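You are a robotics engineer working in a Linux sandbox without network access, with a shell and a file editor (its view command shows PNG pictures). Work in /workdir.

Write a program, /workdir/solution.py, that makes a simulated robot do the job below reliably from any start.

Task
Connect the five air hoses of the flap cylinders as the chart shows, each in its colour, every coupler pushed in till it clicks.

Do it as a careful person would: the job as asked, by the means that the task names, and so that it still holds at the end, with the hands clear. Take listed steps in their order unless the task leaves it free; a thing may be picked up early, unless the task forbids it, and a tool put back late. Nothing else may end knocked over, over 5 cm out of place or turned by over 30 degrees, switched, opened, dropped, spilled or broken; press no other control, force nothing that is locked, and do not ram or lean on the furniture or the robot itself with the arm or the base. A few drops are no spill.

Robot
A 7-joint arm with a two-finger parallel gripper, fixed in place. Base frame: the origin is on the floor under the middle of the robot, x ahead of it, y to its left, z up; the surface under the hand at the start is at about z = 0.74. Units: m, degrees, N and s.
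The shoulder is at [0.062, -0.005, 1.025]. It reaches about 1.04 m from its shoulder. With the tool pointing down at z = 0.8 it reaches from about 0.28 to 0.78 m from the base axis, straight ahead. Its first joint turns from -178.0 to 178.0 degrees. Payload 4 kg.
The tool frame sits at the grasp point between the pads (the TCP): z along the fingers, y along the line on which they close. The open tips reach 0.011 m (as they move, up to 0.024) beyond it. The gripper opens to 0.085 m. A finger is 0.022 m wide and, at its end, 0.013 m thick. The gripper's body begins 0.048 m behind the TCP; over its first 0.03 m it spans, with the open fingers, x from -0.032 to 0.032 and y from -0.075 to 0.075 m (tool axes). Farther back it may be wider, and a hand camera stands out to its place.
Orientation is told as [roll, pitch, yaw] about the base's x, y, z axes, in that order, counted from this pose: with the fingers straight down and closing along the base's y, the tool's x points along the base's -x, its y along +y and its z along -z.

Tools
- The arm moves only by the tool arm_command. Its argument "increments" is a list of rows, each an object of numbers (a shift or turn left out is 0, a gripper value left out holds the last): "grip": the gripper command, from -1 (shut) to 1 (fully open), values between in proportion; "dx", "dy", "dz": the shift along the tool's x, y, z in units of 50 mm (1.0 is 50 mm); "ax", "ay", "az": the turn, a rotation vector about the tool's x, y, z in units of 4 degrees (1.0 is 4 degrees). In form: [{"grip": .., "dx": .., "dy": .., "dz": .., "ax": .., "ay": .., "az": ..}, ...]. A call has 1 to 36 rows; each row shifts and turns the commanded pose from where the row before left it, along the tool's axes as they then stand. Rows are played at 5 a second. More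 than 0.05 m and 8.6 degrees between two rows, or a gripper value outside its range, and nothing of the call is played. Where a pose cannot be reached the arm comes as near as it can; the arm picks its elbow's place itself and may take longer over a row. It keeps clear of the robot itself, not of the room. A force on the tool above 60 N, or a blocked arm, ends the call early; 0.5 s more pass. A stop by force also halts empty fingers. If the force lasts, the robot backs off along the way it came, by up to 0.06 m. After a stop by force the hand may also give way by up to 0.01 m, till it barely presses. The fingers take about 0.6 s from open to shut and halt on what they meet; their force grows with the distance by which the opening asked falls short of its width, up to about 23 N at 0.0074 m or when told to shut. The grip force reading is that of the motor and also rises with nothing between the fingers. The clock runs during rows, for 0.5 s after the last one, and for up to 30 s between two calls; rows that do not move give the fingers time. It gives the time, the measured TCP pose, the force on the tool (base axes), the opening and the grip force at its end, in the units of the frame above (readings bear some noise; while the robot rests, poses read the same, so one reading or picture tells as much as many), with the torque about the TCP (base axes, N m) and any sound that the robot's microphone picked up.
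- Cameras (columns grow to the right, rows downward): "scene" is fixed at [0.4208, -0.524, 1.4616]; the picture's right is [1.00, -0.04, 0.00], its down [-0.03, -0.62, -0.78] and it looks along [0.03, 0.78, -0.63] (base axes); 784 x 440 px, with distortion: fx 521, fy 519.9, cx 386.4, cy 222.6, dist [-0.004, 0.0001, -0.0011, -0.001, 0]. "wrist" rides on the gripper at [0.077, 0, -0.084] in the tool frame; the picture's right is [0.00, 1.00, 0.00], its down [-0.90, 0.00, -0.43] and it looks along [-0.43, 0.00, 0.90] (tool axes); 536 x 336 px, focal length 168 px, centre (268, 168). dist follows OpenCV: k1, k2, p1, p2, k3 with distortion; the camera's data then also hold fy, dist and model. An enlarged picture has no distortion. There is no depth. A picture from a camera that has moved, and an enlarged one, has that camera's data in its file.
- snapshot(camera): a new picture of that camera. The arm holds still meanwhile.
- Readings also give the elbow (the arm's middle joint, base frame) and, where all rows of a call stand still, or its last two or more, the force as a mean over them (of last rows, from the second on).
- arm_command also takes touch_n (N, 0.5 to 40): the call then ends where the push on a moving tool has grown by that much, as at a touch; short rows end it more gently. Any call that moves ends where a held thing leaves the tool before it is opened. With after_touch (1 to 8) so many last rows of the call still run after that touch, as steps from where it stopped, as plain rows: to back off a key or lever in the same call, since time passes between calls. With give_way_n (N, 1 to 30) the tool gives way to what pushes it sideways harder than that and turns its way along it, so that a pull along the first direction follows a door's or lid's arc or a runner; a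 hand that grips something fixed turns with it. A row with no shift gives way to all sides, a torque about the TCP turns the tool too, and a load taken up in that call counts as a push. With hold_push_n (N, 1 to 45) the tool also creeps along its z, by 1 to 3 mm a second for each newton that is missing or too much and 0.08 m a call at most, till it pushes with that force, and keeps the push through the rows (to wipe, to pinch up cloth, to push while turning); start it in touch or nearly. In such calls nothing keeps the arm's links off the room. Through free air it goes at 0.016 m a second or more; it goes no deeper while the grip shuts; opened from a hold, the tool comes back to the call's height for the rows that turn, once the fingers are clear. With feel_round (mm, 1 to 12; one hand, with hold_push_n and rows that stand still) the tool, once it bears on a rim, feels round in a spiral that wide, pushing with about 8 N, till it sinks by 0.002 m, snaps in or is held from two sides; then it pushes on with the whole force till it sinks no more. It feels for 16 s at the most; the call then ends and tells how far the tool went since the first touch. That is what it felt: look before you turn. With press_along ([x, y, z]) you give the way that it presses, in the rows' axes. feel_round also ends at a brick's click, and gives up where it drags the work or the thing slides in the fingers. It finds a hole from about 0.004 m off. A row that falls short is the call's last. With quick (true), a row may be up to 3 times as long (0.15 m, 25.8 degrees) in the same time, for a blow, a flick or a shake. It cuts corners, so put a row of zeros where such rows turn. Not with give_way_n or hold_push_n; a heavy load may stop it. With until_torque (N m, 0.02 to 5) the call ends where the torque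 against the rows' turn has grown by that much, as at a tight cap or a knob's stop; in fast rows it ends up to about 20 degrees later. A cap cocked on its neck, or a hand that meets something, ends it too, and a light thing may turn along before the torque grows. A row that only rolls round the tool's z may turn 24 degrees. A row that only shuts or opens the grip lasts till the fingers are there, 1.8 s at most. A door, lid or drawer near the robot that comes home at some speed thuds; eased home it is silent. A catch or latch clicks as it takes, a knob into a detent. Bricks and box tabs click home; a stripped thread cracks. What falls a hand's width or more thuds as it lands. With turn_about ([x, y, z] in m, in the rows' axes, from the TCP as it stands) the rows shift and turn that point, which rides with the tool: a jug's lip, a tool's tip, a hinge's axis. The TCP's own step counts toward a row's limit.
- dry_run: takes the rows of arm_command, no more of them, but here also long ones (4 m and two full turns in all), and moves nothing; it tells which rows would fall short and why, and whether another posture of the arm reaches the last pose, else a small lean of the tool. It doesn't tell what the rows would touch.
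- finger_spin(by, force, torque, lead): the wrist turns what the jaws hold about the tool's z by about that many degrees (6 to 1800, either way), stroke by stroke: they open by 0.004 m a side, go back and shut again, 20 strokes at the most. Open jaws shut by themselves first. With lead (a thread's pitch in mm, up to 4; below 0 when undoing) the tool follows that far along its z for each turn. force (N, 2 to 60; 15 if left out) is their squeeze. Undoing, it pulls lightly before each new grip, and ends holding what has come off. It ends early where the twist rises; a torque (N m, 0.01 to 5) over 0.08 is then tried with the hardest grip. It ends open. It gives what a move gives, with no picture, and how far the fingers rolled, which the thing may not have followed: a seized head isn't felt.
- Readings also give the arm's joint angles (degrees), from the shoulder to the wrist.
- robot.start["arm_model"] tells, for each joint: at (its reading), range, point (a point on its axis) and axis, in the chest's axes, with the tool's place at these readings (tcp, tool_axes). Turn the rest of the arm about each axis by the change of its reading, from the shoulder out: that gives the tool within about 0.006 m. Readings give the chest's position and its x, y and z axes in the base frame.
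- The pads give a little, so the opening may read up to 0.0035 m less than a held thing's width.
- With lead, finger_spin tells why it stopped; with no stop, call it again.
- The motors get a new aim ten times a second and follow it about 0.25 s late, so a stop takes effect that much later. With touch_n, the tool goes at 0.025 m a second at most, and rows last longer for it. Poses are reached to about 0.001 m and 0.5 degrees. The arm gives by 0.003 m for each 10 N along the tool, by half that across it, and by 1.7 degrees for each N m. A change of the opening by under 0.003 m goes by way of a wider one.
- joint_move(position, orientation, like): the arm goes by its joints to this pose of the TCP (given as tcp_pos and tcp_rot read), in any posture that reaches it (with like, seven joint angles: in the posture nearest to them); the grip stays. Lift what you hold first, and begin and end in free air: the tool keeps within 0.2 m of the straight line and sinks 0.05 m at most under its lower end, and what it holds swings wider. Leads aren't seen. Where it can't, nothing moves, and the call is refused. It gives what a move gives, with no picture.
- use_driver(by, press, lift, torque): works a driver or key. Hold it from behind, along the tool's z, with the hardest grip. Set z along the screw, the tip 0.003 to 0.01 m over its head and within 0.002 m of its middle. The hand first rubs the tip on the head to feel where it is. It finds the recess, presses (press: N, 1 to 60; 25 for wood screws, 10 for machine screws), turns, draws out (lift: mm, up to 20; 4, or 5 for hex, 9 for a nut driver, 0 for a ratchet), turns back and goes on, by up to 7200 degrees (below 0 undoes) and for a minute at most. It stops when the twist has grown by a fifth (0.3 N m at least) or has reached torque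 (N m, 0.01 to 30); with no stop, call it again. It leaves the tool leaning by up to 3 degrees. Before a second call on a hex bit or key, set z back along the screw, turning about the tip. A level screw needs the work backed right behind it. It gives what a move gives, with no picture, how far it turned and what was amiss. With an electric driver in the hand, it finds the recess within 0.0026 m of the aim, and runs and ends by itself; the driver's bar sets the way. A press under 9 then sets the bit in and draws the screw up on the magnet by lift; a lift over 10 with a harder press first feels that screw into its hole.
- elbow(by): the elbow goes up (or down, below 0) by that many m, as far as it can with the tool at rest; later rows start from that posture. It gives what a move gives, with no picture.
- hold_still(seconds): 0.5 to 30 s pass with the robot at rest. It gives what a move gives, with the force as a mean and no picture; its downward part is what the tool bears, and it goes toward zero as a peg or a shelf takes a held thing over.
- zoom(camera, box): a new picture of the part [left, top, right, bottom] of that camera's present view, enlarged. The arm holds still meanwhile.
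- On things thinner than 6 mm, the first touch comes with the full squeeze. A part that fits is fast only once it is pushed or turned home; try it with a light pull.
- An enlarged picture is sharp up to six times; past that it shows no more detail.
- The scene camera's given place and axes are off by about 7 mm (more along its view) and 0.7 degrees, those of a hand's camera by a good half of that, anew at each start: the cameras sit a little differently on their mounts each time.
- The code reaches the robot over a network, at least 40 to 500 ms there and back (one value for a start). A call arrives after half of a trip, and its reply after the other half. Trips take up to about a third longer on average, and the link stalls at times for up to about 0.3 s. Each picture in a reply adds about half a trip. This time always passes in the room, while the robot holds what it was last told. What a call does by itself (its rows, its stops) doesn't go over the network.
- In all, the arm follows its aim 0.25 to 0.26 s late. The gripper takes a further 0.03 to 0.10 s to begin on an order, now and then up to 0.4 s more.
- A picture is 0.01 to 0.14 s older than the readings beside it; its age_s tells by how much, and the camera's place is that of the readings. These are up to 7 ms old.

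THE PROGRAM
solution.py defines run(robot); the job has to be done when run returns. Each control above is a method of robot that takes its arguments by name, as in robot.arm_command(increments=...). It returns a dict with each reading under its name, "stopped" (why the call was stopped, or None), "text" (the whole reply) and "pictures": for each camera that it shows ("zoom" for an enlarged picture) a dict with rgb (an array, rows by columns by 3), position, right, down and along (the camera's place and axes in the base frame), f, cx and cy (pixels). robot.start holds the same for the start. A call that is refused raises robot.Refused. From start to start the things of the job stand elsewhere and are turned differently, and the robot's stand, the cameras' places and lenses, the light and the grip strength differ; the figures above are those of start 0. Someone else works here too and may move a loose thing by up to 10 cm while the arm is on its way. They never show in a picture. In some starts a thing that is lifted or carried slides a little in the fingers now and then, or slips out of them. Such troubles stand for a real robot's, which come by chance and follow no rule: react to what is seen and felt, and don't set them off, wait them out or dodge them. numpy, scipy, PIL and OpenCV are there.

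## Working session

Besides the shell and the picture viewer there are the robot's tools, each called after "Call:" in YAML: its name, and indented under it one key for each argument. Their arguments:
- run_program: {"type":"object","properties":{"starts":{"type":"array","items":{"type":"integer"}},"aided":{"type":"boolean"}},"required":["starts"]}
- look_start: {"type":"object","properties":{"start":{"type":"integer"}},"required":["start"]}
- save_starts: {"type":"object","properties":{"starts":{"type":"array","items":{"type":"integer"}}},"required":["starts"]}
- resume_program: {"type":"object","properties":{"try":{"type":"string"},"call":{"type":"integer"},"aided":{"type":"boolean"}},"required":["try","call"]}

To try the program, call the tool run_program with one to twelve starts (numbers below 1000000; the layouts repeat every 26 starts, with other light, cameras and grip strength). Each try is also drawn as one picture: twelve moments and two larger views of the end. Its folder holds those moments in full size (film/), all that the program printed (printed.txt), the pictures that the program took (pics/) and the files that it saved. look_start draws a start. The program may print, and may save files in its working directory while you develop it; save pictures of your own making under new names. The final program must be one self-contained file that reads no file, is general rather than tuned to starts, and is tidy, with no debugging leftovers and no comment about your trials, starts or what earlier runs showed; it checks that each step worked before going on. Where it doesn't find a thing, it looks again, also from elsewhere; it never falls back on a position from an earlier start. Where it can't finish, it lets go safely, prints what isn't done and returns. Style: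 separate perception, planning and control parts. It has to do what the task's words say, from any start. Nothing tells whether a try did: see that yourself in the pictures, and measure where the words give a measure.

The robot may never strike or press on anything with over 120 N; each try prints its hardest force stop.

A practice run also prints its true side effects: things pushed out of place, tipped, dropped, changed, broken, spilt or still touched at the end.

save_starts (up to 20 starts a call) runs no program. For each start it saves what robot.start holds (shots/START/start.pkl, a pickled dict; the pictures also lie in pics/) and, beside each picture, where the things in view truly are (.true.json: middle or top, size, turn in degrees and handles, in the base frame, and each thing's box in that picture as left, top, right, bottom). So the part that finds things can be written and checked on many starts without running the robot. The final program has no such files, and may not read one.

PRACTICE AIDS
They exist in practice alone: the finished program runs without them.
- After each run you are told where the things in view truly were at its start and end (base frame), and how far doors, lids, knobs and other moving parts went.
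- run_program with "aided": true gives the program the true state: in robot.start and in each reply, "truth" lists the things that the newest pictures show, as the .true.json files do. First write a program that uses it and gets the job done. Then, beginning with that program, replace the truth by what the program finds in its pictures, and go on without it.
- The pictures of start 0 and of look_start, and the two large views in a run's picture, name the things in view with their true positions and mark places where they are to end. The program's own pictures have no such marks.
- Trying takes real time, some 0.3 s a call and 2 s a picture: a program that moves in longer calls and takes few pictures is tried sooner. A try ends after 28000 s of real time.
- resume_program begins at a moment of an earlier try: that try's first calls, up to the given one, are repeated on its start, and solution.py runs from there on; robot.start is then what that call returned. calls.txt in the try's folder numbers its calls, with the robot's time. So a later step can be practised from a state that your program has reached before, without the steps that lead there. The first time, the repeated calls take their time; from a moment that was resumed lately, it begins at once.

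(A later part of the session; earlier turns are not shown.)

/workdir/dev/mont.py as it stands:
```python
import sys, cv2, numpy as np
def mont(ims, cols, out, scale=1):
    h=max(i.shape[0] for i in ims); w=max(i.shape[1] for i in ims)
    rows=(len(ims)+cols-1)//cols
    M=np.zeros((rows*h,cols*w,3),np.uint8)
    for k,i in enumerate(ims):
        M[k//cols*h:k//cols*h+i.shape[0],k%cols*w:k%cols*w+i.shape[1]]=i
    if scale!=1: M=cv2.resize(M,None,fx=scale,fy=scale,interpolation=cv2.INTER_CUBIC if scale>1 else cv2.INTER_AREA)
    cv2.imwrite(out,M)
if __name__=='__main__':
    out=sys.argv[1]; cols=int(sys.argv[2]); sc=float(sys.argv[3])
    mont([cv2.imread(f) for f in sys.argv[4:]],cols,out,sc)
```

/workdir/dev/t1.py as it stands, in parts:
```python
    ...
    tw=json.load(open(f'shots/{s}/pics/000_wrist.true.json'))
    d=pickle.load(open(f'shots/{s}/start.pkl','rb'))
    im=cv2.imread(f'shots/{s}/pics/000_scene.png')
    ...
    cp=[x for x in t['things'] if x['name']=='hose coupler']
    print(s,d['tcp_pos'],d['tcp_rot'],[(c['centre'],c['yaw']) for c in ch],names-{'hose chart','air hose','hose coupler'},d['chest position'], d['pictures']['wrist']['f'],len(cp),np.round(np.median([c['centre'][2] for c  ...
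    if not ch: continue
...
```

View /workdir/dev/a.png

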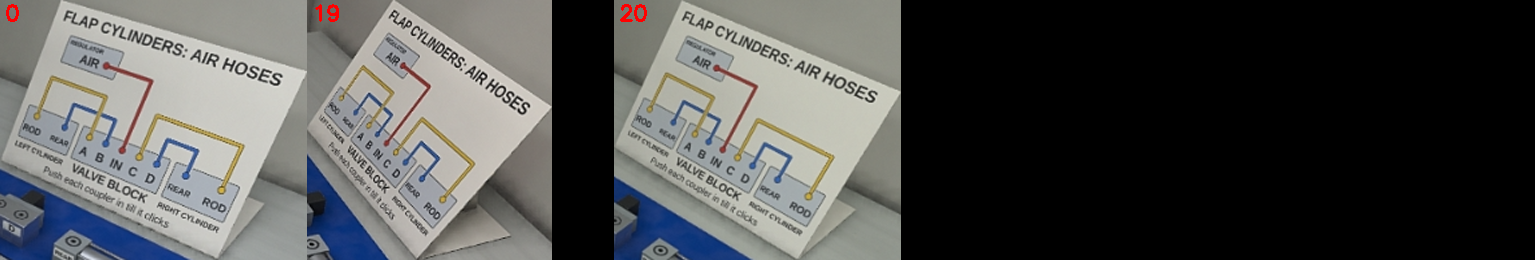

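View /workdir/dev/b.png

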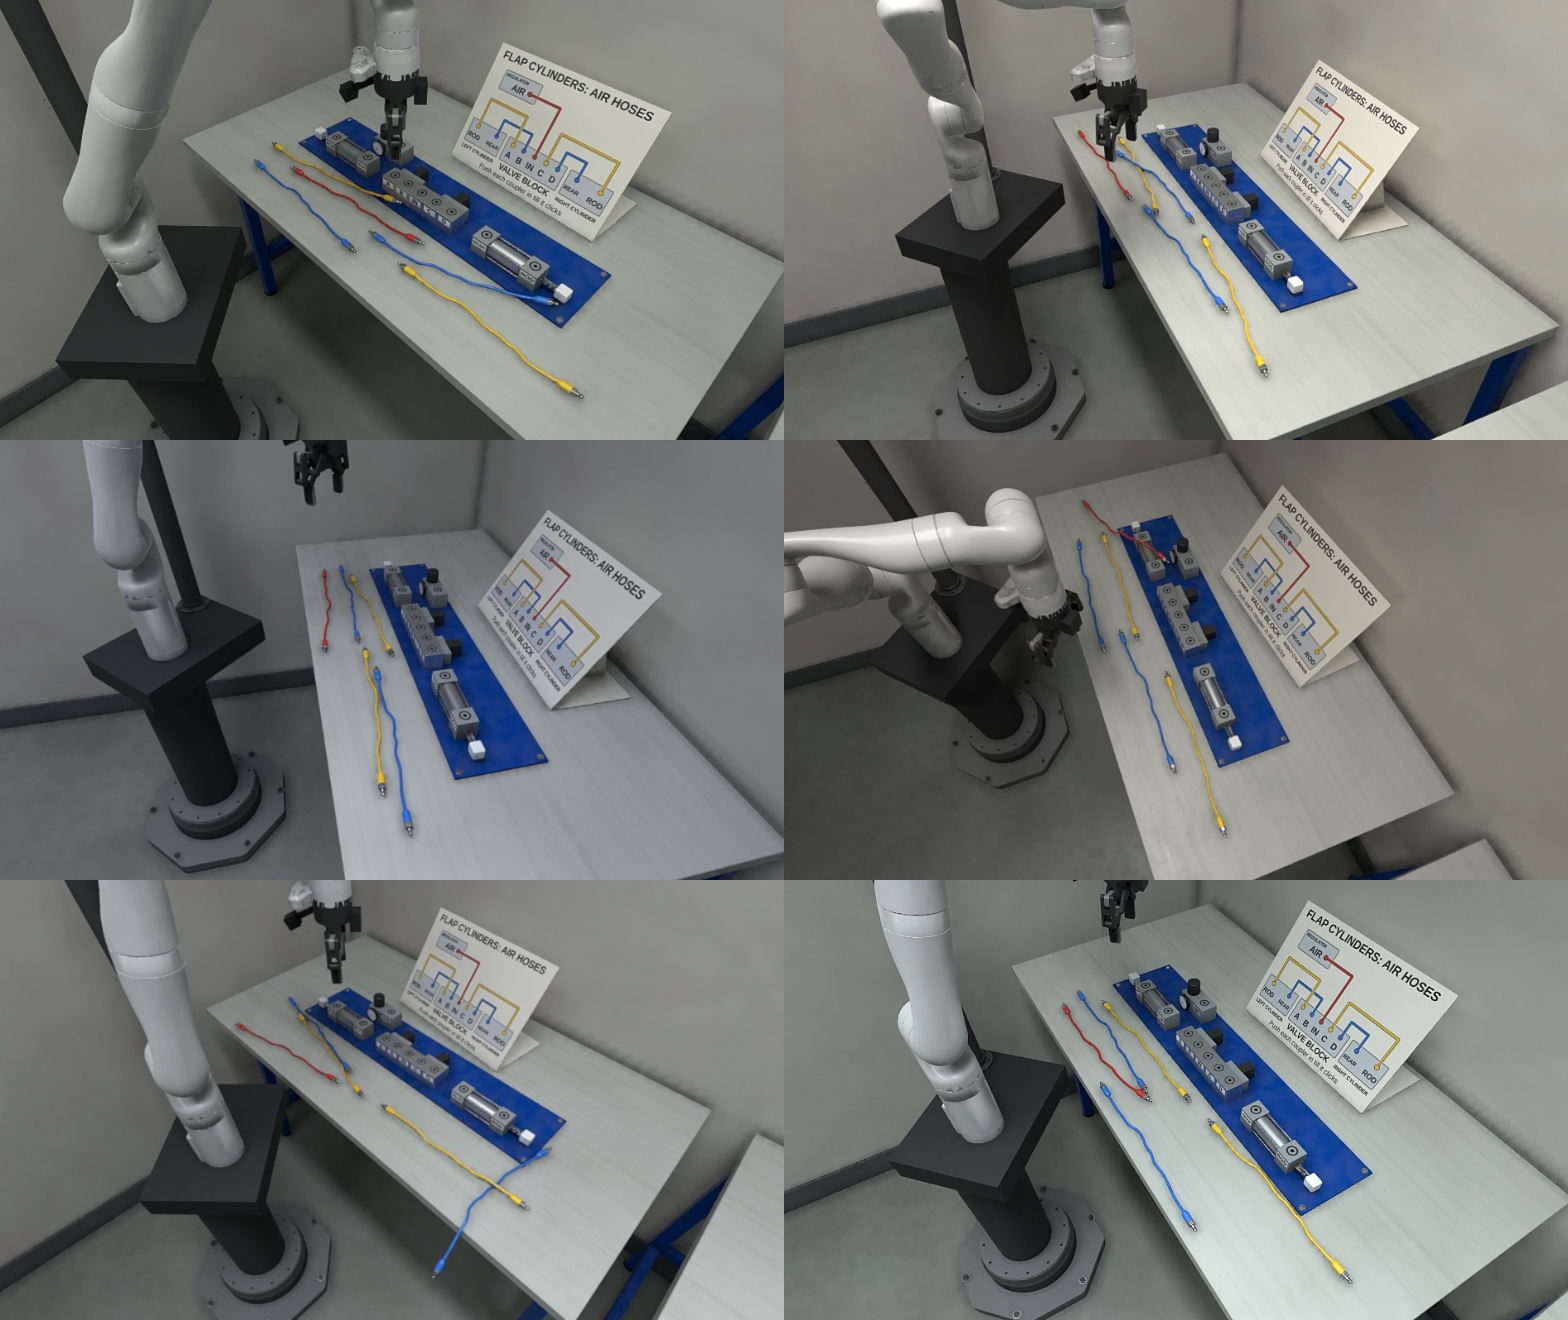

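```bash
cd /workdir; cat > dev/base.py <<'E'
import numpy as np, cv2, pickle
from scipy.spatial.transform import Rotation as Rot
R0=np.diag([-1.,1,-1])
def unit(v): v=np.asarray(v,float); return v/np.linalg.norm(v)
def rot_of(r): return Rot.from_euler('xyz',r,degrees=True).as_matrix()@R0
def rpy_of(R): return Rot.from_matrix(R@R0).as_euler('xyz',degrees=True)
def ray(p,u,v):
    return unit(p['along']+p['right']*(u-p['cx'])/p['f']+p['down']*(v-p['cy'])/p.get('fy',p['f']))
def hit(p,u,v,z):
    d=ray(p,u,v); return p['position']+d*(z-p['position'][2])/d[2]
def proj(p,X):
    d=np.asarray(X)-p['position']; z=d@p['along']
    return np.array([p['cx']+p['f']*(d@p['right'])/z,p['cy']+p.get('fy',p['f'])*(d@p['down'])/z])
class Arm:
    def __init__(s,robot):
        s.robot=robot; s.last=robot.start; s.p=np.array(s.last['tcp_pos']); s.R=rot_of(s.last['tcp_rot']); s.n=0
    def rows(s,p,R,step=0.045,ang=8,grip=None):
        p=np.asarray(p,float)
        rv=Rot.from_matrix(s.R.T@R).as_rotvec()
        n=int(max(1,np.ceil(np.linalg.norm(p-s.p)/step),np.ceil(np.degrees(np.linalg.norm(rv))/ang)))
        out=[]; Rc=s.R.copy(); dR=Rot.from_rotvec(rv/n).as_matrix(); a=np.degrees(rv/n)/4
        for i in range(n):
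            d=Rc.T@(p-s.p)/n/0.05
            r=dict(dx=d[0],dy=d[1],dz=d[2],ax=a[0],ay=a[1],az=a[2]); r={k:float(v) for k,v in r.items()}
            if grip is not None: r['grip']=grip
            out.append(r); Rc=Rc@dR
        return out
    def move(s,p,R=None,step=0.045,ang=8,grip=None,**kw):
        R=s.R if R is None else R
        rows=s.rows(p,R,step,ang,grip)
        for i in range(0,len(rows),36):
            s.last=s.robot.arm_command(increments=rows[i:i+36],**kw)
            if s.last['stopped']: break
        s.sync(); print('move',np.round(p,4),np.round(rpy_of(R),1),'->',s.last['text'].replace('\n',' | ')); return s.last
    def sync(s):
        s.p=np.array(s.last['tcp_pos']); s.R=rot_of(s.last['tcp_rot'])
    def grip(s,g):
        s.last=s.robot.arm_command(increments=[dict(grip=g)]); print('grip',g,s.last['text'].replace('\n',' | ')); return s.last
    def zoom(s,cam,X,half,name):
        pic=s.view(cam); c=proj(pic,X); H,W=pic['rgb'].shape[:2]
        hw=half; hh=half*H/W
        c=np.clip(c,[hw,hh],[W-hw,H-hh])
        r=s.robot.zoom(camera=cam,box=[int(c[0]-hw),int(c[1]-hh),int(c[0]+hw),int(c[1]+hh)])
        z=r['pictures']['zoom']; pickle.dump({k:v for k,v in r.items()},open(name+'.pkl','wb')); return z
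    def view(s,cam):
        if cam=='scene': return s.robot.start['pictures']['scene']
        if cam in s.last.get('pictures',{}): return s.last['pictures'][cam]
        s.last=s.robot.snapshot(camera=cam); return s.last['pictures'][cam]
E
cat dev/base.py > solution.py; cat >> solution.py <<'E'
def run(robot):
    a=Arm(robot); sc=robot.start['pictures']['scene']
    print(robot.start.keys()); print(robot.start.get('truth'))
    vb=hit(sc,425,197,0.785); print(vb)
    a.zoom('scene',vb,66,'z0')
    a.zoom('scene',[0.747,-0.054,0.747],66,'z1')
    a.zoom('scene',[0.811,0.477,0.873],170,'z2')
    R=rot_of([0,0,46]); n=np.array([np.cos(np.radians(46)),np.sin(np.radians(46)),0]); t=np.array([n[1],-n[0],0])
    r=a.move(vb*[1,1,0]+[0,0,0.93]-0.02*n,R); print(r.keys(), r['pictures'].keys())
    a.zoom('wrist',vb,90,'z3')
    a.zoom('wrist',vb,45,'z4')
    print(a.last.get('truth'))
    a.move(vb*[1,1,0]+[0,0,0.93]-0.02*n+0.2*t,R)
    a.zoom('wrist',vb+0.2*t,90,'z5')
    a.move(vb*[1,1,0]+[0,0,0.93]-0.02*n-0.2*t,R)
    a.zoom('wrist',vb-0.2*t+0.03*n,110,'z6')
    a.move([0.529,0.294,0.93],R)
    a.move([0.529,0.294,0.83],R)
    a.zoom('wrist',[0.529,0.294,0.747],45,'z7')
E
```

```text
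(no output)
```

Call:
run_program:
  starts: [0]
  aided: true

```text
start 0: the program ran to its end; ended at 15 s after 17 calls; force stops 0; side effects: none; picture: runs/004_start0/film.png
truly, at the start (base frame, m): air hose middle [0.185, 0.451, 0.744]; hose coupler middle [0.052, 0.586, 0.747], turned 49.0 degrees; hose coupler middle [0.311, 0.309, 0.747], turned -139.0 degrees; air hose middle [0.245, 0.457, 0.744]; hose coupler middle [0.106, 0.586, 0.747], turned 54.0 degrees; hose coupler middle [0.379, 0.322, 0.747], turned -138.0 degrees; air hose middle [0.386, 0.419, 0.744]; hose coupler middle [0.24, 0.54, 0.747], turned 53.0 degrees; hose coupler middle [0.529, 0.294, 0.747], turned -134.0 degrees; air hose middle [0.542, 0.119, 0.745]; hose coupler middle [0.452, 0.286, 0.747], turned 29.0 degrees; hose coupler middle [0.616, -0.055, 0.747], turned -158.0 degrees; air hose middle [0.616, 0.084, 0.744]; hose coupler middle [0.474, 0.209, 0.747], turned 53.0 degrees; hose coupler middle [0.747, -0.054, 0.747], turned -143.0 degrees; hose chart middle [0.811, 0.477, 0.873], turned -44.0 degrees
truly, at the end (base frame, m): air hose middle [0.185, 0.451, 0.744]; hose coupler middle [0.052, 0.586, 0.747], turned 49.0 degrees; hose coupler middle [0.311, 0.309, 0.747], turned -139.0 degrees; air hose middle [0.245, 0.457, 0.744]; hose coupler middle [0.106, 0.586, 0.747], turned 54.0 degrees; hose coupler middle [0.379, 0.322, 0.747], turned -138.0 degrees; air hose middle [0.386, 0.419, 0.744]; hose coupler middle [0.24, 0.54, 0.747], turned 53.0 degrees; hose coupler middle [0.529, 0.294, 0.747], turned -134.0 degrees; air hose middle [0.542, 0.119, 0.745]; hose coupler middle [0.452, 0.286, 0.747], turned 29.0 degrees; hose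 coupler middle [0.616, -0.055, 0.747], turned -158.0 degrees; air hose middle [0.616, 0.084, 0.744]; hose coupler middle [0.474, 0.209, 0.747], turned 53.0 degrees; hose coupler middle [0.747, -0.054, 0.747], turned -143.0 degrees; hose chart middle [0.811, 0.477, 0.873], turned -44.0 degrees
': 0.747}, {'name': 'hose coupler', 'centre': [0.474, 0.209, 0.747], 'size': [0.014, 0.015, 0.047], 'yaw': 53.0, 'tilt': 90, 'foot_top_z': [0.74, 0.754]}, {'name': 'hose coupler', 'centre': [0.747, -0.054, 0.747], 'size': [0.014, 0.015, 0.047], 'yaw': -143.0, 'tilt': 90, 'foot_top_z': [0.74, 0.754]}, {'name': 'hose chart', 'centre': [0.811, 0.477, 0.873], 'size': [0.42, 0.193, 0.265], 'yaw': -44.0, 'tilt': 0, 'foot_top_z': [0.74, 1.005]}]
move [0.6757 0.2539 0.93  ] [ 0.  0. 46.] -> clock: 7.3 | tcp_pos: [0.6534, 0.2744, 0.9298] | tcp_rot: [0.1, -0.1, 45.8] | force: [-0.9, -0.2, 0.2] | ft_torque: [0.01, -0.01, 0.01] | opening: 0.0854 | grasp_force: 0.0 | joint angles: [8.4, 76.0, -102.6, 40.4, 90.2, 108.6, 175.5] | elbow: [0.4644, 0.0478, 1.1304] | out of reach, approached as far as the arm can: row 5 (row 5: joint 7 at its end (1 is at the shoulder); short by 0.028 m and 0.0 degrees) | joints allow a turn about the tool's z of: [350.0, 0.0] | chest position: [0.0, -0.0001, 1.0248] | chest axes: [[1.0, 0.0, 0.0], [0.0, 1.0, 0.0], [0.0, 0.0, 1.0]]
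move [0.388  0.5317 0.93  ] [ 0.  0. 46.] -> clock: 9.9 | tcp_pos: [0.3871, 0.5313, 0.9284] | tcp_rot: [-0.2, 0.0, 45.7] | force: [-0.9, 0.2, 0.7] | ft_torque: [0.03, 0.06, -0.01] | opening: 0.0854 | grasp_force: 0.1 | joint angles: [36.4, 71.1, -90.2, 51.5, 75.3, 101.9, 136.2] | elbow: [0.3851, 0.2272, 1.1666] | joints allow a turn about the tool's z of: [320.0, -40.0] | chest position: [0.0, -0.0001, 1.0248] | chest axes: [[1.0, 0.0, 0.0], [0.0, 1.0, 0.0], [0.0, 0.0, 1.0]]
move [0.529 0.294 0.93 ] [ 0.  0. 46.] -> clock: 12.9 | tcp_pos: [0.5336, 0.2956, 0.9291] | tcp_rot: [0.2, -0.2, 46.5] | force: [-0.8, -0.9, 0.0] | ft_torque: [-0.01, 0.03, -0.02] | opening: 0.0854 | grasp_force: 0.0 | joint angles: [1.5, 71.4, -97.0, 70.7, 74.3, 102.2, 151.4] | elbow: [0.4589, -0.0044, 1.1643] | joints allow a turn about the tool's z of: [360.0, -20.0] | chest position: [0.0, -0.0001, 1.0248] | chest axes: [[1.0, 0.0, 0.0], [0.0, 1.0, 0.0], [0.0, 0.0, 1.0]]
move [0.529 0.294 0.83 ] [ 0.  0. 46.] -> clock: 14.8 | tcp_pos: [0.5267, 0.2918, 0.8309] | tcp_rot: [-0.1, 0.2, 46.0] | force: [0.6, -0.8, 0.4] | ft_torque: [0.01, 0.01, 0.03] | opening: 0.0854 | grasp_force: 0.0 | joint angles: [-0.4, 79.8, -93.5, 79.4, 80.7, 95.5, 146.2] | elbow: [0.4725, -0.0136, 1.1058] | joints allow a turn about the tool's z of: [360.0, -30.0] | chest position: [0.0, -0.0001, 1.0248] | chest axes: [[1.0, 0.0, 0.0], [0.0, 1.0, 0.0], [0.0, 0.0, 1.0]]
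```

```bash
cd /workdir; ls -R runs/004_start0 | head -70; cat runs/004_start0/calls.txt | cut -c1-200; cut -c1-700 runs/004_start0/printed.txt | head -8
```

```text
runs/004_start0:
calls.txt
film
film.png
pics
printed.txt
solution.py
z0.pkl
z1.pkl
z2.pkl
z3.pkl
z4.pkl
z5.pkl
z6.pkl
z7.pkl

runs/004_start0/film:
00_0s.png
01_0s.png
02_7s.png
03_7s.png
04_7s.png
05_7s.png
06_13s.png
07_13s.png
08_13s.png
09_13s.png
10_15s.png
11_15s.png

runs/004_start0/pics:
000_scene.json
000_scene.png
000_wrist.json
000_wrist.png
001_zoom.json
001_zoom.png
002_zoom.json
002_zoom.png
003_zoom.json
003_zoom.png
005_wrist.json
005_wrist.png
006_zoom.json
006_zoom.png
007_zoom.json
007_zoom.png
010_wrist.json
010_wrist.png
011_zoom.json
011_zoom.png
013_wrist.json
013_wrist.png
014_zoom.json
014_zoom.png
018_wrist.json
018_wrist.png
019_zoom.json
019_zoom.png
1 0.1 s zoom
2 0.2 s zoom
3 0.3 s zoom
4 3.1 s arm_command
5 3.2 s snapshot
6 3.3 s zoom
7 3.4 s zoom
8 7.3 s arm_command
9 7.4 s snapshot
10 7.5 s zoom
11 9.9 s arm_command
12 10.0 s snapshot
13 10.1 s zoom
14 12.9 s arm_command
15 14.8 s arm_command
16 14.9 s snapshot
17 15.0 s zoom
dict_keys(['stopped', 'text', 'clock', 'tcp_pos', 'tcp_rot', 'force', 'ft_torque', 'opening', 'grasp_force', 'joint angles', 'elbow', 'chest position', 'chest axes', 'truth', 'pictures', 'arm_model'])
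[{'name': 'air hose', 'centre': [0.185, 0.451, 0.744], 'corners': [[0.296, 0.325, 0.747], [0.296, 0.325, 0.747], [0.067, 0.569, 0.747], [0.067, 0.569, 0.747]], 'top_z': 0.747}, {'name': 'hose coupler', 'centre': [0.052, 0.586, 0.747], 'size': [0.014, 0.015, 0.047], 'yaw': 49.0, 'tilt': 90, 'foot_top_z': [0.74, 0.754]}, {'name': 'hose coupler', 'centre': [0.311, 0.309, 0.747], 'size': [0.014, 0.015, 0.047], 'yaw': -139.0, 'tilt': 90, 'foot_top_z': [0.74, 0.754]}, {'name': 'air hose', 'centre': [0.245, 0.457, 0.744], 'corners': [[0.122, 0.57, 0.747], [0.362, 0.338, 0.747], [0.362, 0.338, 0.747], [0.122, 0.57, 0.747]], 'top_z': 0.747}, {'name': 'hose coupler', 'centre': [0.106, 0.586, 0.747], '
[0.54572647 0.40719346 0.785     ]
move [0.5318 0.3928 0.93  ] [ 0.  0. 46.] -> clock: 3.1 | tcp_pos: [0.5319, 0.3915, 0.9299] | tcp_rot: [0.0, 0.1, 46.0] | force: [0.2, 0.5, -0.1] | ft_torque: [-0.02, 0.0, 0.01] | opening: 0.0854 | grasp_force: 0.0 | joint angles: [29.3, 49.5, -25.3, 55.6, 19.4, 78.5, 175.6] | elbow: [0.3416, 0.1499, 1.2998] | joints allow a turn about the tool's z of: [360.0, 0.0] | chest position: [0.0, -0.0001, 1.0248] | chest axes: [[1.0, 0.0, 0.0], [0.0, 1.0, 0.0], [0.0, 0.0, 1.0]]
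dict_keys(['stopped', 'text', 'clock', 'tcp_pos', 'tcp_rot', 'force', 'ft_torque', 'opening', 'grasp_force', 'joint angles', 'elbow', "joints allow a turn about the tool's z of", 'chest position', 'chest axes', 'truth', 'pictures']) dict_keys([])
[{'name': 'air hose', 'centre': [0.185, 0.451, 0.744], 'corners': [[0.296, 0.325, 0.747], [0.296, 0.325, 0.747], [0.067, 0.569, 0.747], [0.067, 0.569, 0.747]], 'top_z': 0.747}, {'name': 'hose coupler', 'centre': [0.052, 0.586, 0.747], 'size': [0.014, 0.015, 0.047], 'yaw': 49.0, 'tilt': 90, 'foot_top_z': [0.74, 0.754]}, {'name': 'hose coupler', 'centre': [0.311, 0.309, 0.747], 'size': [0.014, 0.015, 0.047], 'yaw': -139.0, 'tilt': 90, 'foot_top_z': [0.74, 0.754]}, {'name': 'air hose', 'centre': [0.245, 0.457, 0.744], 'corners': [[0.122, 0.57, 0.747], [0.362, 0.338, 0.747], [0.362, 0.338, 0.747], [0.122, 0.57, 0.747]], 'top_z': 0.747}, {'name': 'hose coupler', 'centre': [0.106, 0.586, 0.747], '
move [0.6757 0.2539 0.93  ] [ 0.  0. 46.] -> clock: 7.3 | tcp_pos: [0.6534, 0.2744, 0.9298] | tcp_rot: [0.1, -0.1, 45.8] | force: [-0.9, -0.2, 0.2] | ft_torque: [0.01, -0.01, 0.01] | opening: 0.0854 | grasp_force: 0.0 | joint angles: [8.4, 76.0, -102.6, 40.4, 90.2, 108.6, 175.5] | elbow: [0.4644, 0.0478, 1.1304] | out of reach, approached as far as the arm can: row 5 (row 5: joint 7 at its end (1 is at the shoulder); short by 0.028 m and 0.0 degrees) | joints allow a turn about the tool's z of: [350.0, 0.0] | chest position: [0.0, -0.0001, 1.0248] | chest axes: [[1.0, 0.0, 0.0], [0.0, 1.0, 0.0], [0.0, 0.0, 1.0]]
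move [0.388  0.5317 0.93  ] [ 0.  0. 46.] -> clock: 9.9 | tcp_pos: [0.3871, 0.5313, 0.9284] | tcp_rot: [-0.2, 0.0, 45.7] | force: [-0.9, 0.2, 0.7] | ft_torque: [0.03, 0.06, -0.01] | opening: 0.0854 | grasp_force: 0.1 | joint angles: [36.4, 71.1, -90.2, 51.5, 75.3, 101.9, 136.2] | elbow: [0.3851, 0.2272, 1.1666] | joints allow a turn about the tool's z of: [320.0, -40.0] | chest position: [0.0, -0.0001, 1.0248] | chest axes: [[1.0, 0.0, 0.0], [0.0, 1.0, 0.0], [0.0, 0.0, 1.0]]
```

```bash
cd /workdir; P=runs/004_start0/pics; python3 -c "
import cv2,glob
for f in sorted(glob.glob('$P/*.png')): print(f,cv2.imread(f).shape)"; cat $P/007_zoom.json; python3 dev/mont.py dev/a.png 2 1 $P/{001,002,003,006}_zoom.png;  python3 dev/mont.py dev/b.png 2 1 $P/{007,011,014,019}_zoom.png
```

```text
runs/004_start0/pics/000_scene.png (440, 784, 3)
runs/004_start0/pics/000_wrist.png (336, 536, 3)
runs/004_start0/pics/001_zoom.png (443, 784, 3)
runs/004_start0/pics/002_zoom.png (443, 784, 3)
runs/004_start0/pics/003_zoom.png (443, 784, 3)
runs/004_start0/pics/005_wrist.png (336, 536, 3)
runs/004_start0/pics/006_zoom.png (336, 536, 3)
runs/004_start0/pics/007_zoom.png (336, 536, 3)
runs/004_start0/pics/010_wrist.png (336, 536, 3)
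runs/004_start0/pics/011_zoom.png (336, 536, 3)
runs/004_start0/pics/013_wrist.png (336, 536, 3)
runs/004_start0/pics/014_zoom.png (336, 536, 3)
runs/004_start0/pics/018_wrist.png (336, 536, 3)
runs/004_start0/pics/019_zoom.png (336, 536, 3)
{"position": [0.4786, 0.3362, 1.0143], "right": [-0.7182, 0.6959, -0.0019], "down": [0.6281, 0.6495, 0.4288], "along": [0.2995, 0.3067, -0.9035], "f": 1001.7, "cx": 262.0, "cy": 209.7, "age_s": 0.034}
```

View /workdir/dev/a.png

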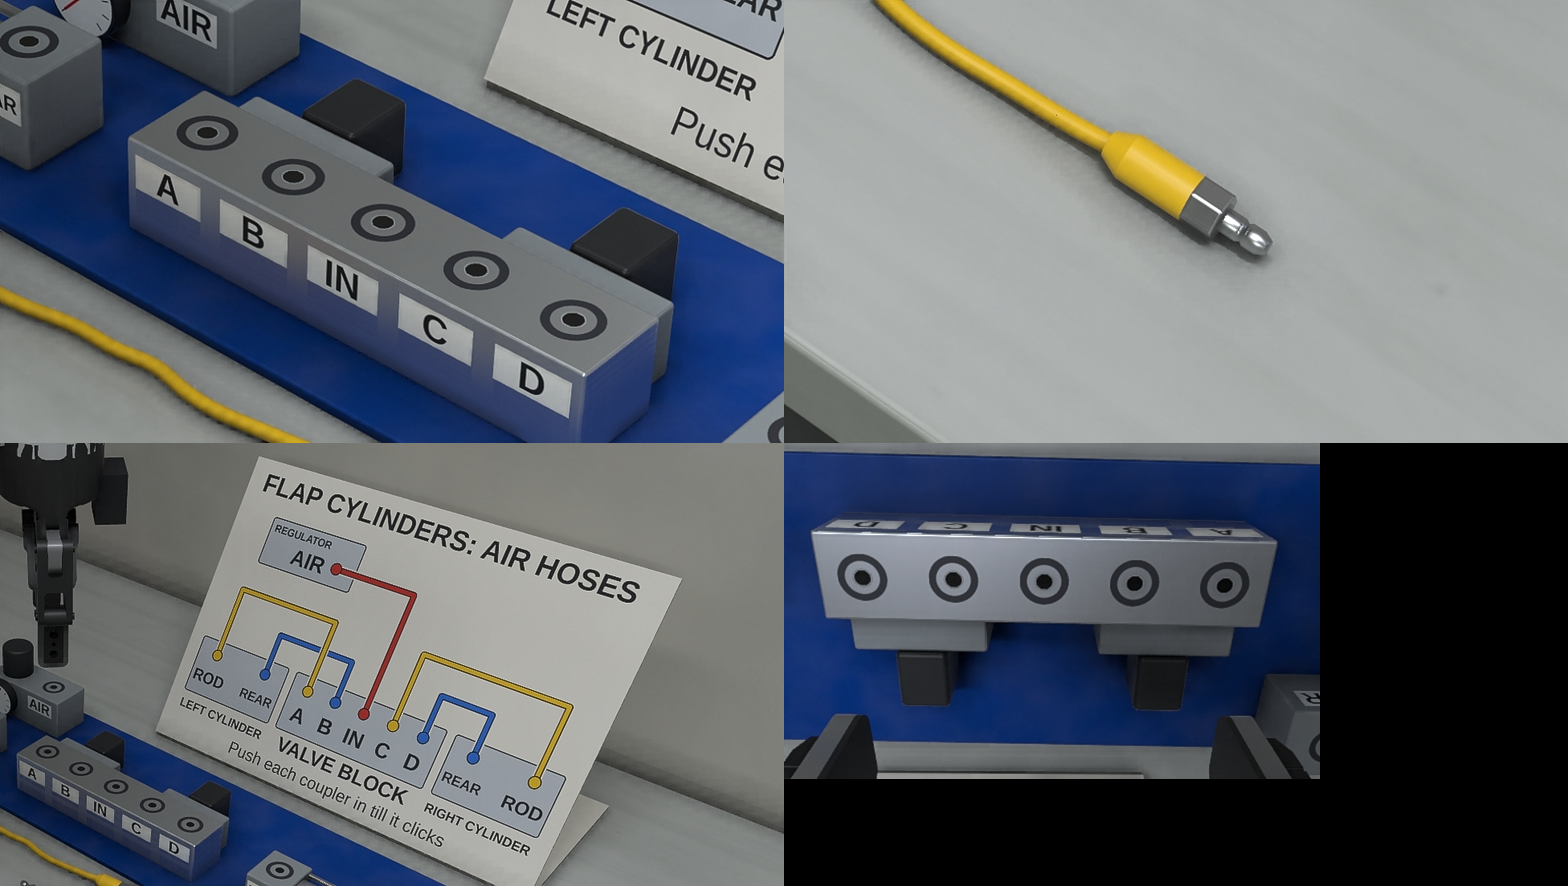

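View /workdir/dev/b.png

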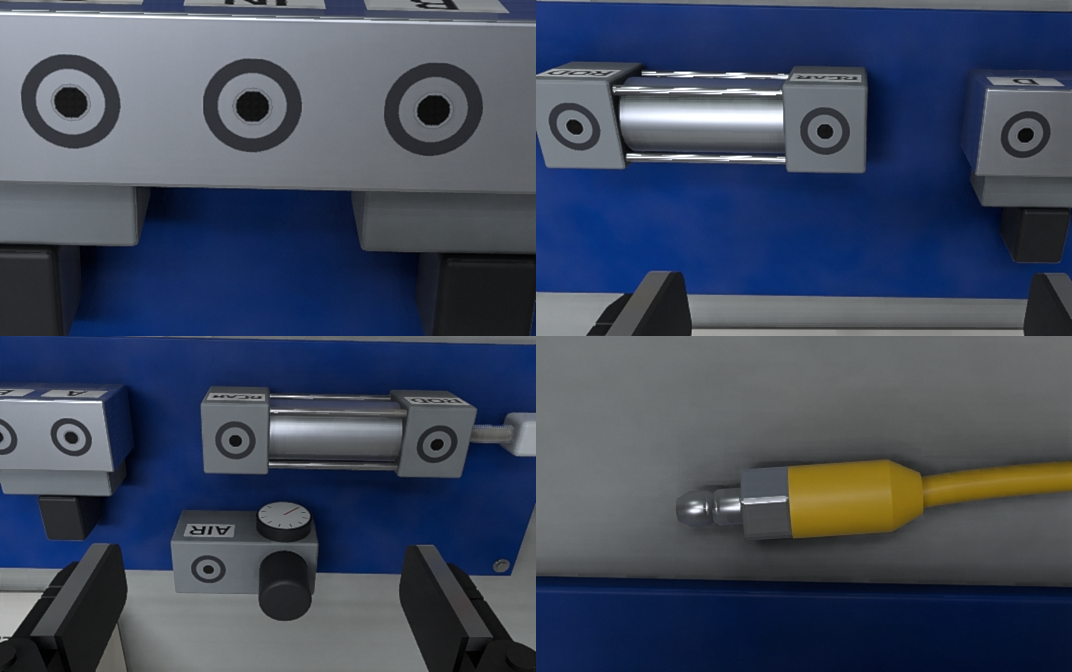

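```bash
cd /workdir; cat > dev/t2.py <<'E'
import json,cv2,numpy as np,pickle,sys
sys.path.insert(0,'dev')
from mont import mont
from base import *
def projv(p,X):
    d=X-p['position']; z=d@p['along']; x=d@p['right']/z; y=d@p['down']/z
    if 'dist' in p:
        k1,k2,p1,p2,k3=p['dist']; r2=x*x+y*y; g=1+k1*r2+k2*r2**2+k3*r2**3
        x,y=x*g+2*p1*x*y+p2*(r2+2*x*x),y*g+p1*(r2+2*y*y)+2*p2*x*y
    return p['cx']+p['f']*x,p['cy']+p.get('fy',p['f'])*y
def ortho(p,o,t,n,us,vs,z):
    U,V=np.meshgrid(us,vs); X=o*[1,1,0]+U[...,None]*t+V[...,None]*n+[0,0,z]
    a,b=projv(p,X); return cv2.remap(p['rgb'],a.astype('f4'),b.astype('f4'),cv2.INTER_CUBIC)
ims=[]
for s in range(26):
    d=pickle.load(open(f'shots/{s}/start.pkl','rb')); p=d['pictures']['scene']
    xs=np.arange(-0.4,1.1,0.002); ys=np.arange(-0.8,1.0,0.002)
    im=ortho(p,np.zeros(3),np.array([1,0,0]),np.array([0,1,0]),xs,ys,0.745).astype(float)
    m=((im[...,2]>im[...,0]*2.2+10)&(im[...,2]>im[...,1]*1.5)).astype('u1')
    m=cv2.morphologyEx(m,cv2.MORPH_OPEN,np.ones((5,5)))
    m=cv2.morphologyEx(m,cv2.MORPH_CLOSE,np.ones((25,25)))
    n,l,st,_=cv2.connectedComponentsWithStats(m); k=1+np.argmax(st[1:,4])
    pts=np.argwhere(l==k)[:,::-1].astype('f4'); (cx,cy),(w,h),a=cv2.minAreaRect(pts)
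    if w<h: w,h,a=h,w,a+90
    c=np.array([xs[0]+cx*.002,ys[0]+cy*.002,0]); t=np.array([np.cos(np.radians(a)),np.sin(np.radians(a)),0]); nn=np.array([-t[1],t[0],0])
    if nn@c<0: t=-t; nn=-nn
    print(s,c.round(3),round(w*.002,3),round(h*.002,3),'n yaw',np.degrees(np.arctan2(nn[1],nn[0])).round(1),'robot in plate frame',np.round([-(c-[.06,0,0])@t,-(c-[.06,0,0])@nn],3),'cam',np.round([(p['position']-c)@t,(p['position']-c)@nn,p['position'][2]],2),round(p['f']))
    o=ortho(p,c,t,nn,np.arange(-.5,.5,.002),np.arange(.14,-.34,-.002),0.785)[...,::-1].copy(); cv2.putText(o,str(s),(5,20),0,0.7,(0,0,255),2)
    ims.append(o)
    pickle.dump((c,t,nn),open(f'shots/{s}/plate.pkl','wb'))
mont(ims,4,'dev/a.png')
E
python3 dev/t2.py
```

```text
0 [0.568 0.429 0.   ] 0.816 0.188 n yaw 45.0 robot in plate frame [-0.056 -0.663] cam [ 0.57 -0.78  1.46] 521
1 [0.515 0.423 0.   ] 0.844 0.191 n yaw 45.6 robot in plate frame [-0.029 -0.621] cam [-0.56 -0.53  1.68] 420
2 [0.549 0.345 0.   ] 0.818 0.192 n yaw 44.8 robot in plate frame [-0.099 -0.59 ] cam [-0.56 -0.66  1.51] 475
3 [0.643 0.339 0.   ] 0.812 0.185 n yaw 44.8 robot in plate frame [-0.17  -0.652] cam [ 0.57 -0.25  1.69] 420
4 [0.468 0.391 0.   ] 0.804 0.184 n yaw 45.9 robot in plate frame [-0.021 -0.565] cam [ 0.64 -0.48  1.55] 485
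5 [0.557 0.277 0.   ] 0.824 0.226 n yaw 40.7 robot in plate frame [-0.114 -0.557] cam [ 0.8  -0.53  1.38] 466
6 [0.524 0.402 0.   ] 0.814 0.239 n yaw 43.7 robot in plate frame [-0.029 -0.613] cam [-0.53 -0.68  1.5 ] 512
7 [0.616 0.41  0.   ] 0.817 0.228 n yaw 45.0 robot in plate frame [-0.103 -0.684] cam [-0.6  -0.5   1.62] 444
8 [0.641 0.272 0.   ] 0.805 0.181 n yaw 44.8 robot in plate frame [-0.216 -0.603] cam [ 0.61 -0.26  1.68] 429
9 [0.63  0.358 0.   ] 0.847 0.198 n yaw 44.7 robot in plate frame [-0.146 -0.657] cam [ 0.54 -0.67  1.51] 489
10 [0.549 0.33  0.   ] 0.773 0.211 n yaw 58.3 robot in plate frame [-0.243 -0.538] cam [ 0.52 -0.78  1.06] 588
11 [0.591 0.384 0.   ] 0.821 0.226 n yaw 43.4 robot in plate frame [-0.086 -0.65 ] cam [-0.56 -0.58  1.56] 463
12 [0.573 0.263 0.   ] 0.806 0.183 n yaw 44.7 robot in plate frame [-0.174 -0.549] cam [ 0.61 -0.33  1.64] 409
13 [0.548 0.463 0.   ] 0.802 0.222 n yaw 46.1 robot in plate frame [-0.03  -0.671] cam [ 0.79 -0.39  1.45] 443
14 [0.609 0.372 0.   ] 0.841 0.225 n yaw 45.0 robot in plate frame [-0.125 -0.651] cam [ 0.84 -0.34  1.43] 441
15 [0.568 0.427 0.   ] 0.817 0.221 n yaw 46.6 robot in plate frame [-0.076 -0.66 ] cam [ 0.84 -0.69  1.82] 593
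16 [0.638 0.291 0.   ] 0.825 0.185 n yaw 44.6 robot in plate frame [-0.198 -0.616] cam [ 0.88 -0.25  1.4 ] 449
17 [0.554 0.225 0.   ] 0.852 0.22 n yaw 50.7 robot in plate frame [-0.24  -0.487] cam [ 0.7  -0.69  1.1 ] 591
18 [0.587 0.419 0.   ] 0.801 0.18 n yaw 45.6 robot in plate frame [-0.083 -0.669] cam [ 0.93 -0.39  1.73] 593
19 [0.471 0.434 0.   ] 0.845 0.219 n yaw 44.6 robot in plate frame [ 0.021 -0.598] cam [ 0.82 -0.4   1.44] 451
20 [0.599 0.307 0.   ] 0.802 0.184 n yaw 45.0 robot in plate frame [-0.163 -0.598] cam [ 0.56 -0.69  1.53] 505
21 [0.568 0.332 0.   ] 0.84 0.232 n yaw 45.4 robot in plate frame [-0.128 -0.593] cam [ 1.15 -0.61  1.59] 593
22 [0.593 0.388 0.   ] 0.816 0.18 n yaw 44.3 robot in plate frame [-0.096 -0.652] cam [ 0.85 -0.31  1.39] 442
23 [0.642 0.348 0.   ] 0.798 0.178 n yaw 44.8 robot in plate frame [-0.163 -0.658] cam [ 0.62 -0.29  1.73] 438
24 [0.541 0.295 0.   ] 0.816 0.185 n yaw 44.9 robot in plate frame [-0.13  -0.549] cam [ 0.53 -0.65  1.53] 411
25 [0.537 0.323 0.   ] 0.832 0.19 n yaw 44.8 robot in plate frame [-0.107 -0.566] cam [ 0.66 -0.53  1.61] 488
```

View /workdir/dev/a.png

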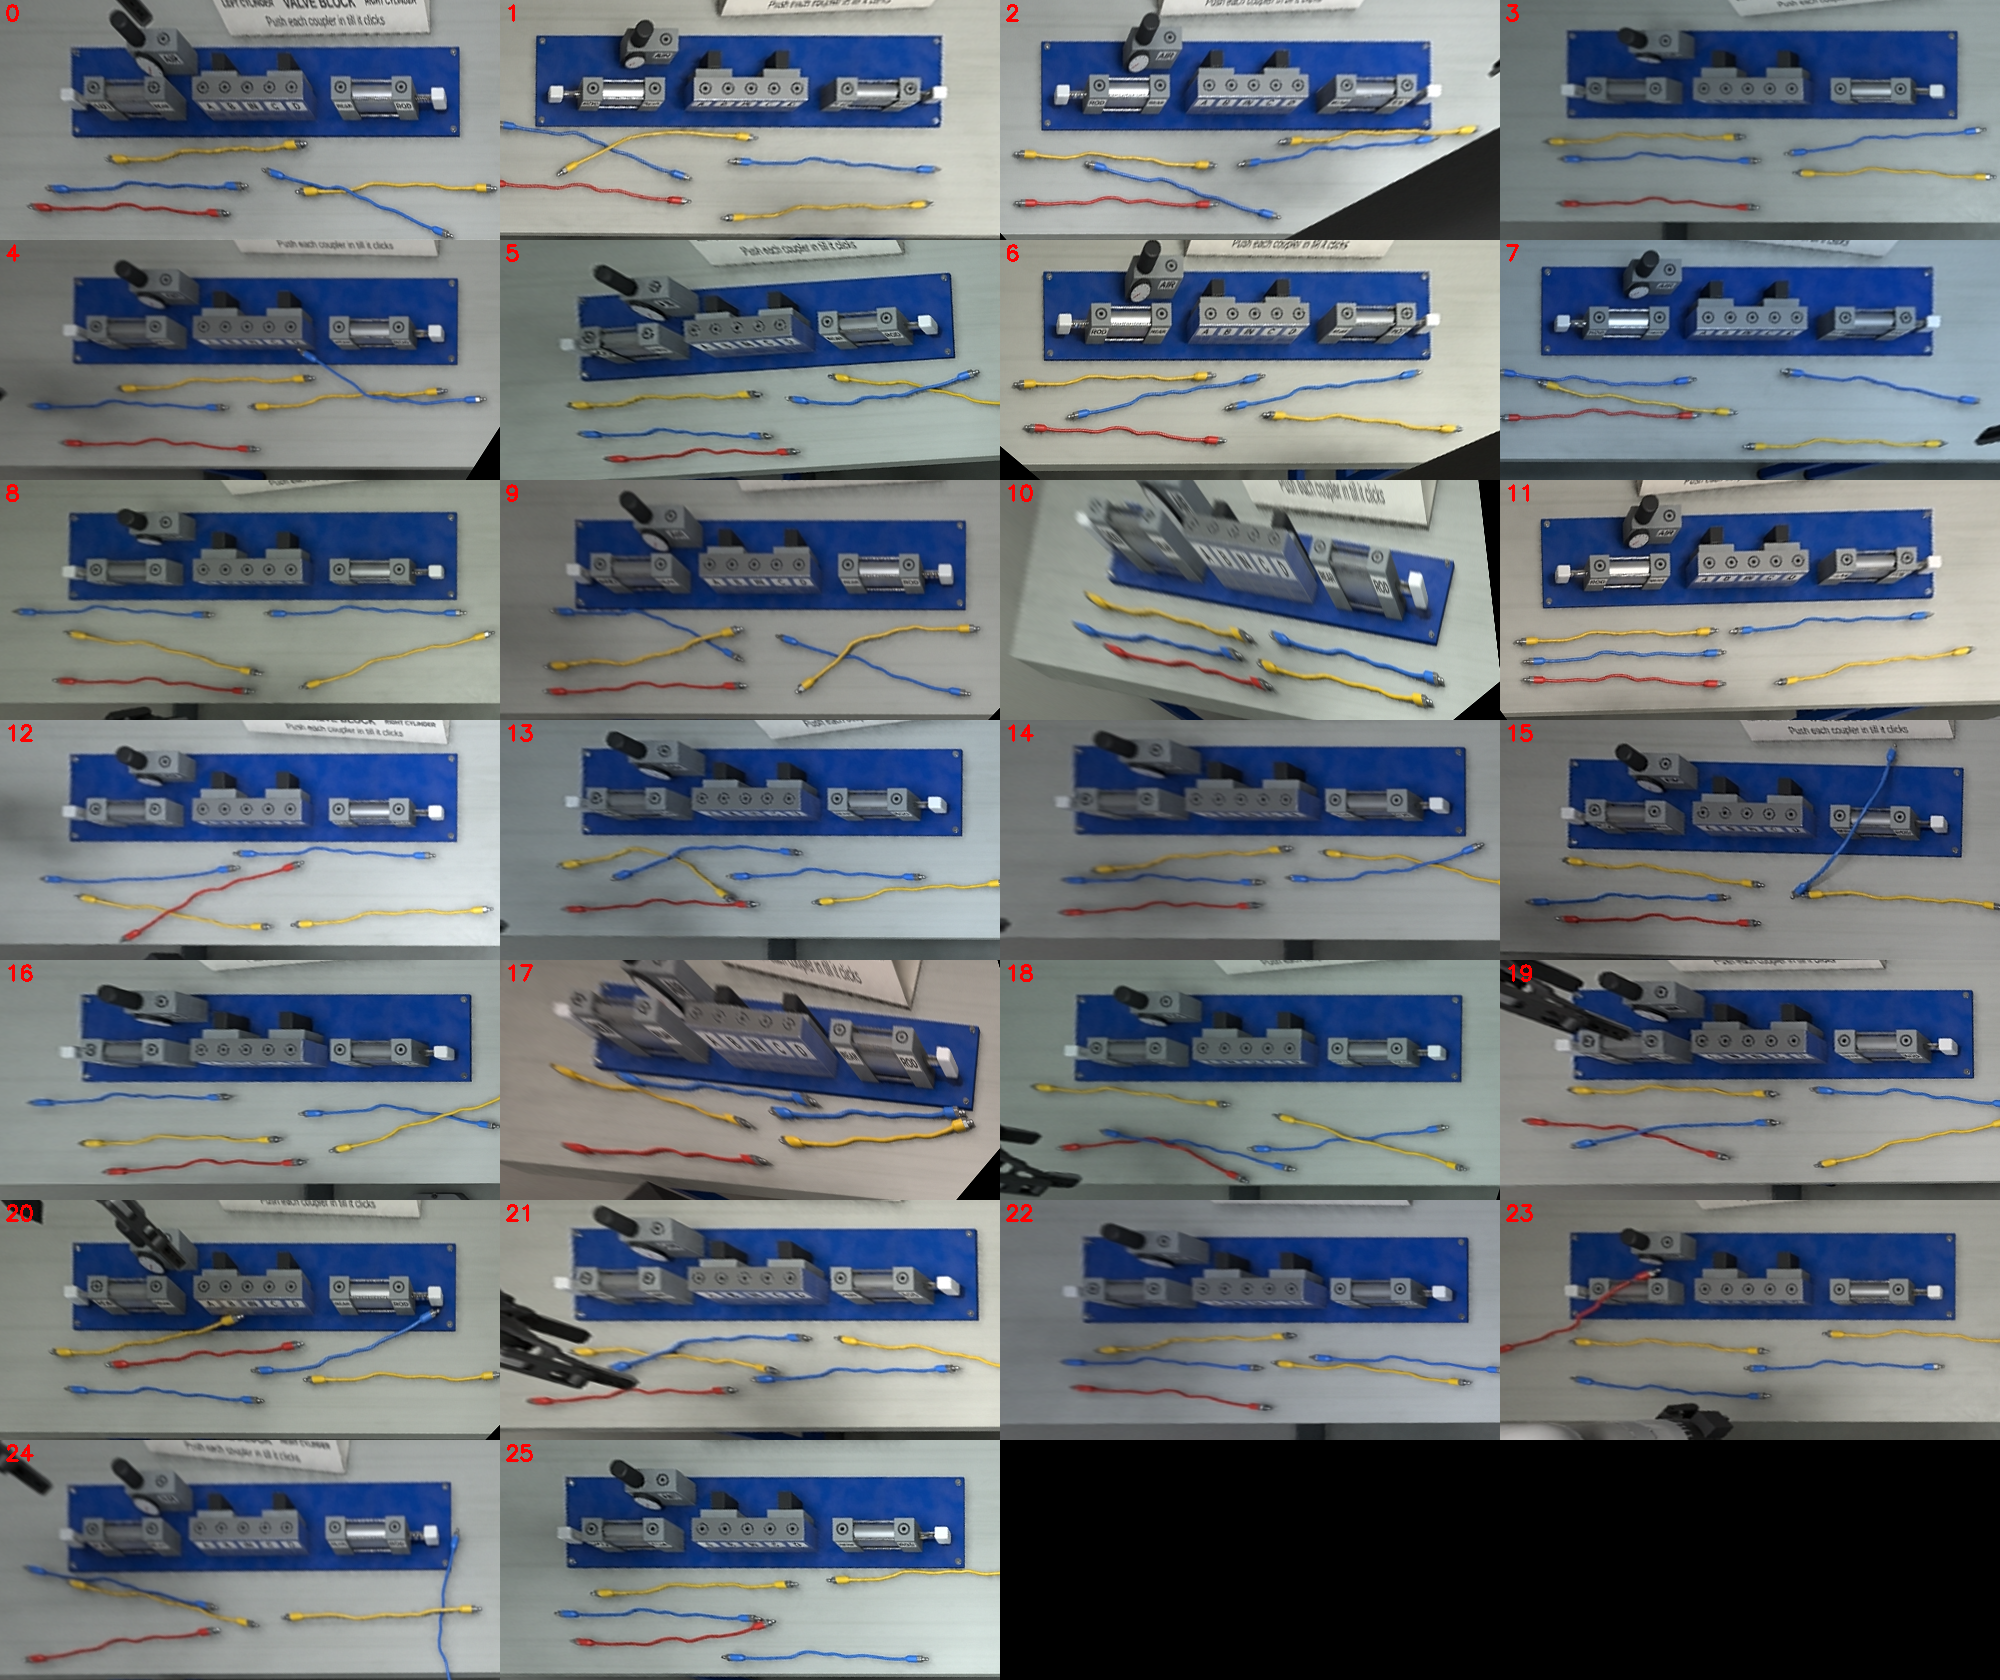

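```bash
cd /workdir; cat >> dev/base.py <<'E'
def tool_frame(z,xhint):
    z=unit(z); x=unit(np.asarray(xhint,float)-z*(z@xhint)); return np.column_stack([x,np.cross(z,x),z])
def rodr(k,a):
    K=np.array([[0,-k[2],k[1]],[k[2],0,-k[0]],[-k[1],k[0],0]]); return np.eye(3)+np.sin(a)*K+(1-np.cos(a))*K@K
class Kin:
    def __init__(s,st):
        m=st['arm_model']; c=np.array(st['chest position'])
        s.at=np.array(m['at']); s.rng=np.array(m['range']); s.pt=np.array(m['point'])+c; s.ax=np.array([unit(a) for a in m['axis']])
        s.tcp=np.array(m['tcp'])+c; s.R=np.array(m['tool_axes']).T
    def fk(s,q):
        R=np.eye(3); t=np.zeros(3); P=[];A=[]
        for i in range(7):
            P.append(R@s.pt[i]+t); A.append(R@s.ax[i])
            Ri=rodr(s.ax[i],np.radians(q[i]-s.at[i])); t=t+R@(s.pt[i]-Ri@s.pt[i]); R=R@Ri
        return R@s.tcp+t,R@s.R,np.array(P),np.array(A)
    def ik(s,p,R,q,margin=5,it=100):
        q=np.array(q,float)
        for _ in range(it):
            pc,Rc,P,A=s.fk(q); e=np.r_[p-pc,0.3*Rot.from_matrix(R@Rc.T).as_rotvec()]
            if np.linalg.norm(e)<2e-4: return q
            J=np.vstack([np.cross(A,pc-P).T,0.3*A.T])
            dq=J.T@np.linalg.solve(J@J.T+1e-4*np.eye(6),e); dq*=min(1,0.3/np.abs(dq).max())
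            q=np.clip(q+np.degrees(dq),s.rng[:,0]+margin,s.rng[:,1]-margin)
        return None
E
cat dev/base.py > solution.py; cat >> solution.py <<'E'
def run(robot):
    a=Arm(robot); sc=robot.start['pictures']['scene']
    vb=hit(sc,425,197,0.785)
    n=np.array([np.cos(np.radians(46)),np.sin(np.radians(46)),0]); t=np.array([n[1],-n[0],0]); up=np.array([0,0,1.])
    k=0
    for du,dv,z,rpy in [(0,-0.03,0.95,[0,0,20]),(0.2,-0.03,0.95,[0,0,0]),(0.2,-0.05,0.92,[0,0,-60]),(0,-0.05,0.92,[0,0,-60]),(-0.05,-0.03,0.95,[0,0,-130]),(-0.2,-0.03,0.95,[0,0,-50]),(-0.2,-0.03,0.95,[0,0,30]),(-0.1,-0.05,0.92,[0,-30,30]),(0.1,-0.05,0.92,[20,-20,10])]:
        P=vb*[1,1,0]+du*t+dv*n+z*up
        a.move(P,rot_of(rpy)); a.last=robot.hold_still(seconds=0.5); a.sync()
        a.zoom('wrist',vb+du*t,130,f'c{k}'); k+=1
    P=np.array([0.55,0.0,1.0])
    for yaw in (0,-90):
        a.move(P,rot_of([0,0,yaw])); a.zoom('scene',P+0.08*up,150,f'g{k}'); k+=1
    a.grip(-0.67); a.zoom('scene',P+0.08*up,150,f'g{k}'); k+=1
    a.zoom('wrist',a.p,60,f'g{k}'); k+=1
    a.move(P,rot_of([0,0,0])); a.zoom('scene',P+0.02*up,66,f'g{k}'); k+=1
    a.move([0.45,-0.05,1.33],rot_of([0,-80,0])); a.move([0.75,-0.05,1.15],rot_of([-40,-90,0])); a.zoom('scene',a.p-0.15*a.R[:,2],200,f'g{k}'); k+=1
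E
sed -i "s/s.last\['text'\].replace('\\\\n',' | ')); return s.last/s.last['text'].replace('\\\\n',' | ').split('| chest position')[0]); return s.last/" solution.py dev/base.py; grep -n "chest position" dev/base.py | cut -c1-150
```

```text
34:        s.sync(); print('move',np.round(p,4),np.round(rpy_of(R),1),'->',s.last['text'].replace('\n',' | ').split('| chest position')[0]); return s.
38:        s.last=s.robot.arm_command(increments=[dict(grip=g)]); print('grip',g,s.last['text'].replace('\n',' | ').split('| chest position')[0]); ret
55:        m=st['arm_model']; c=np.array(st['chest position'])
```

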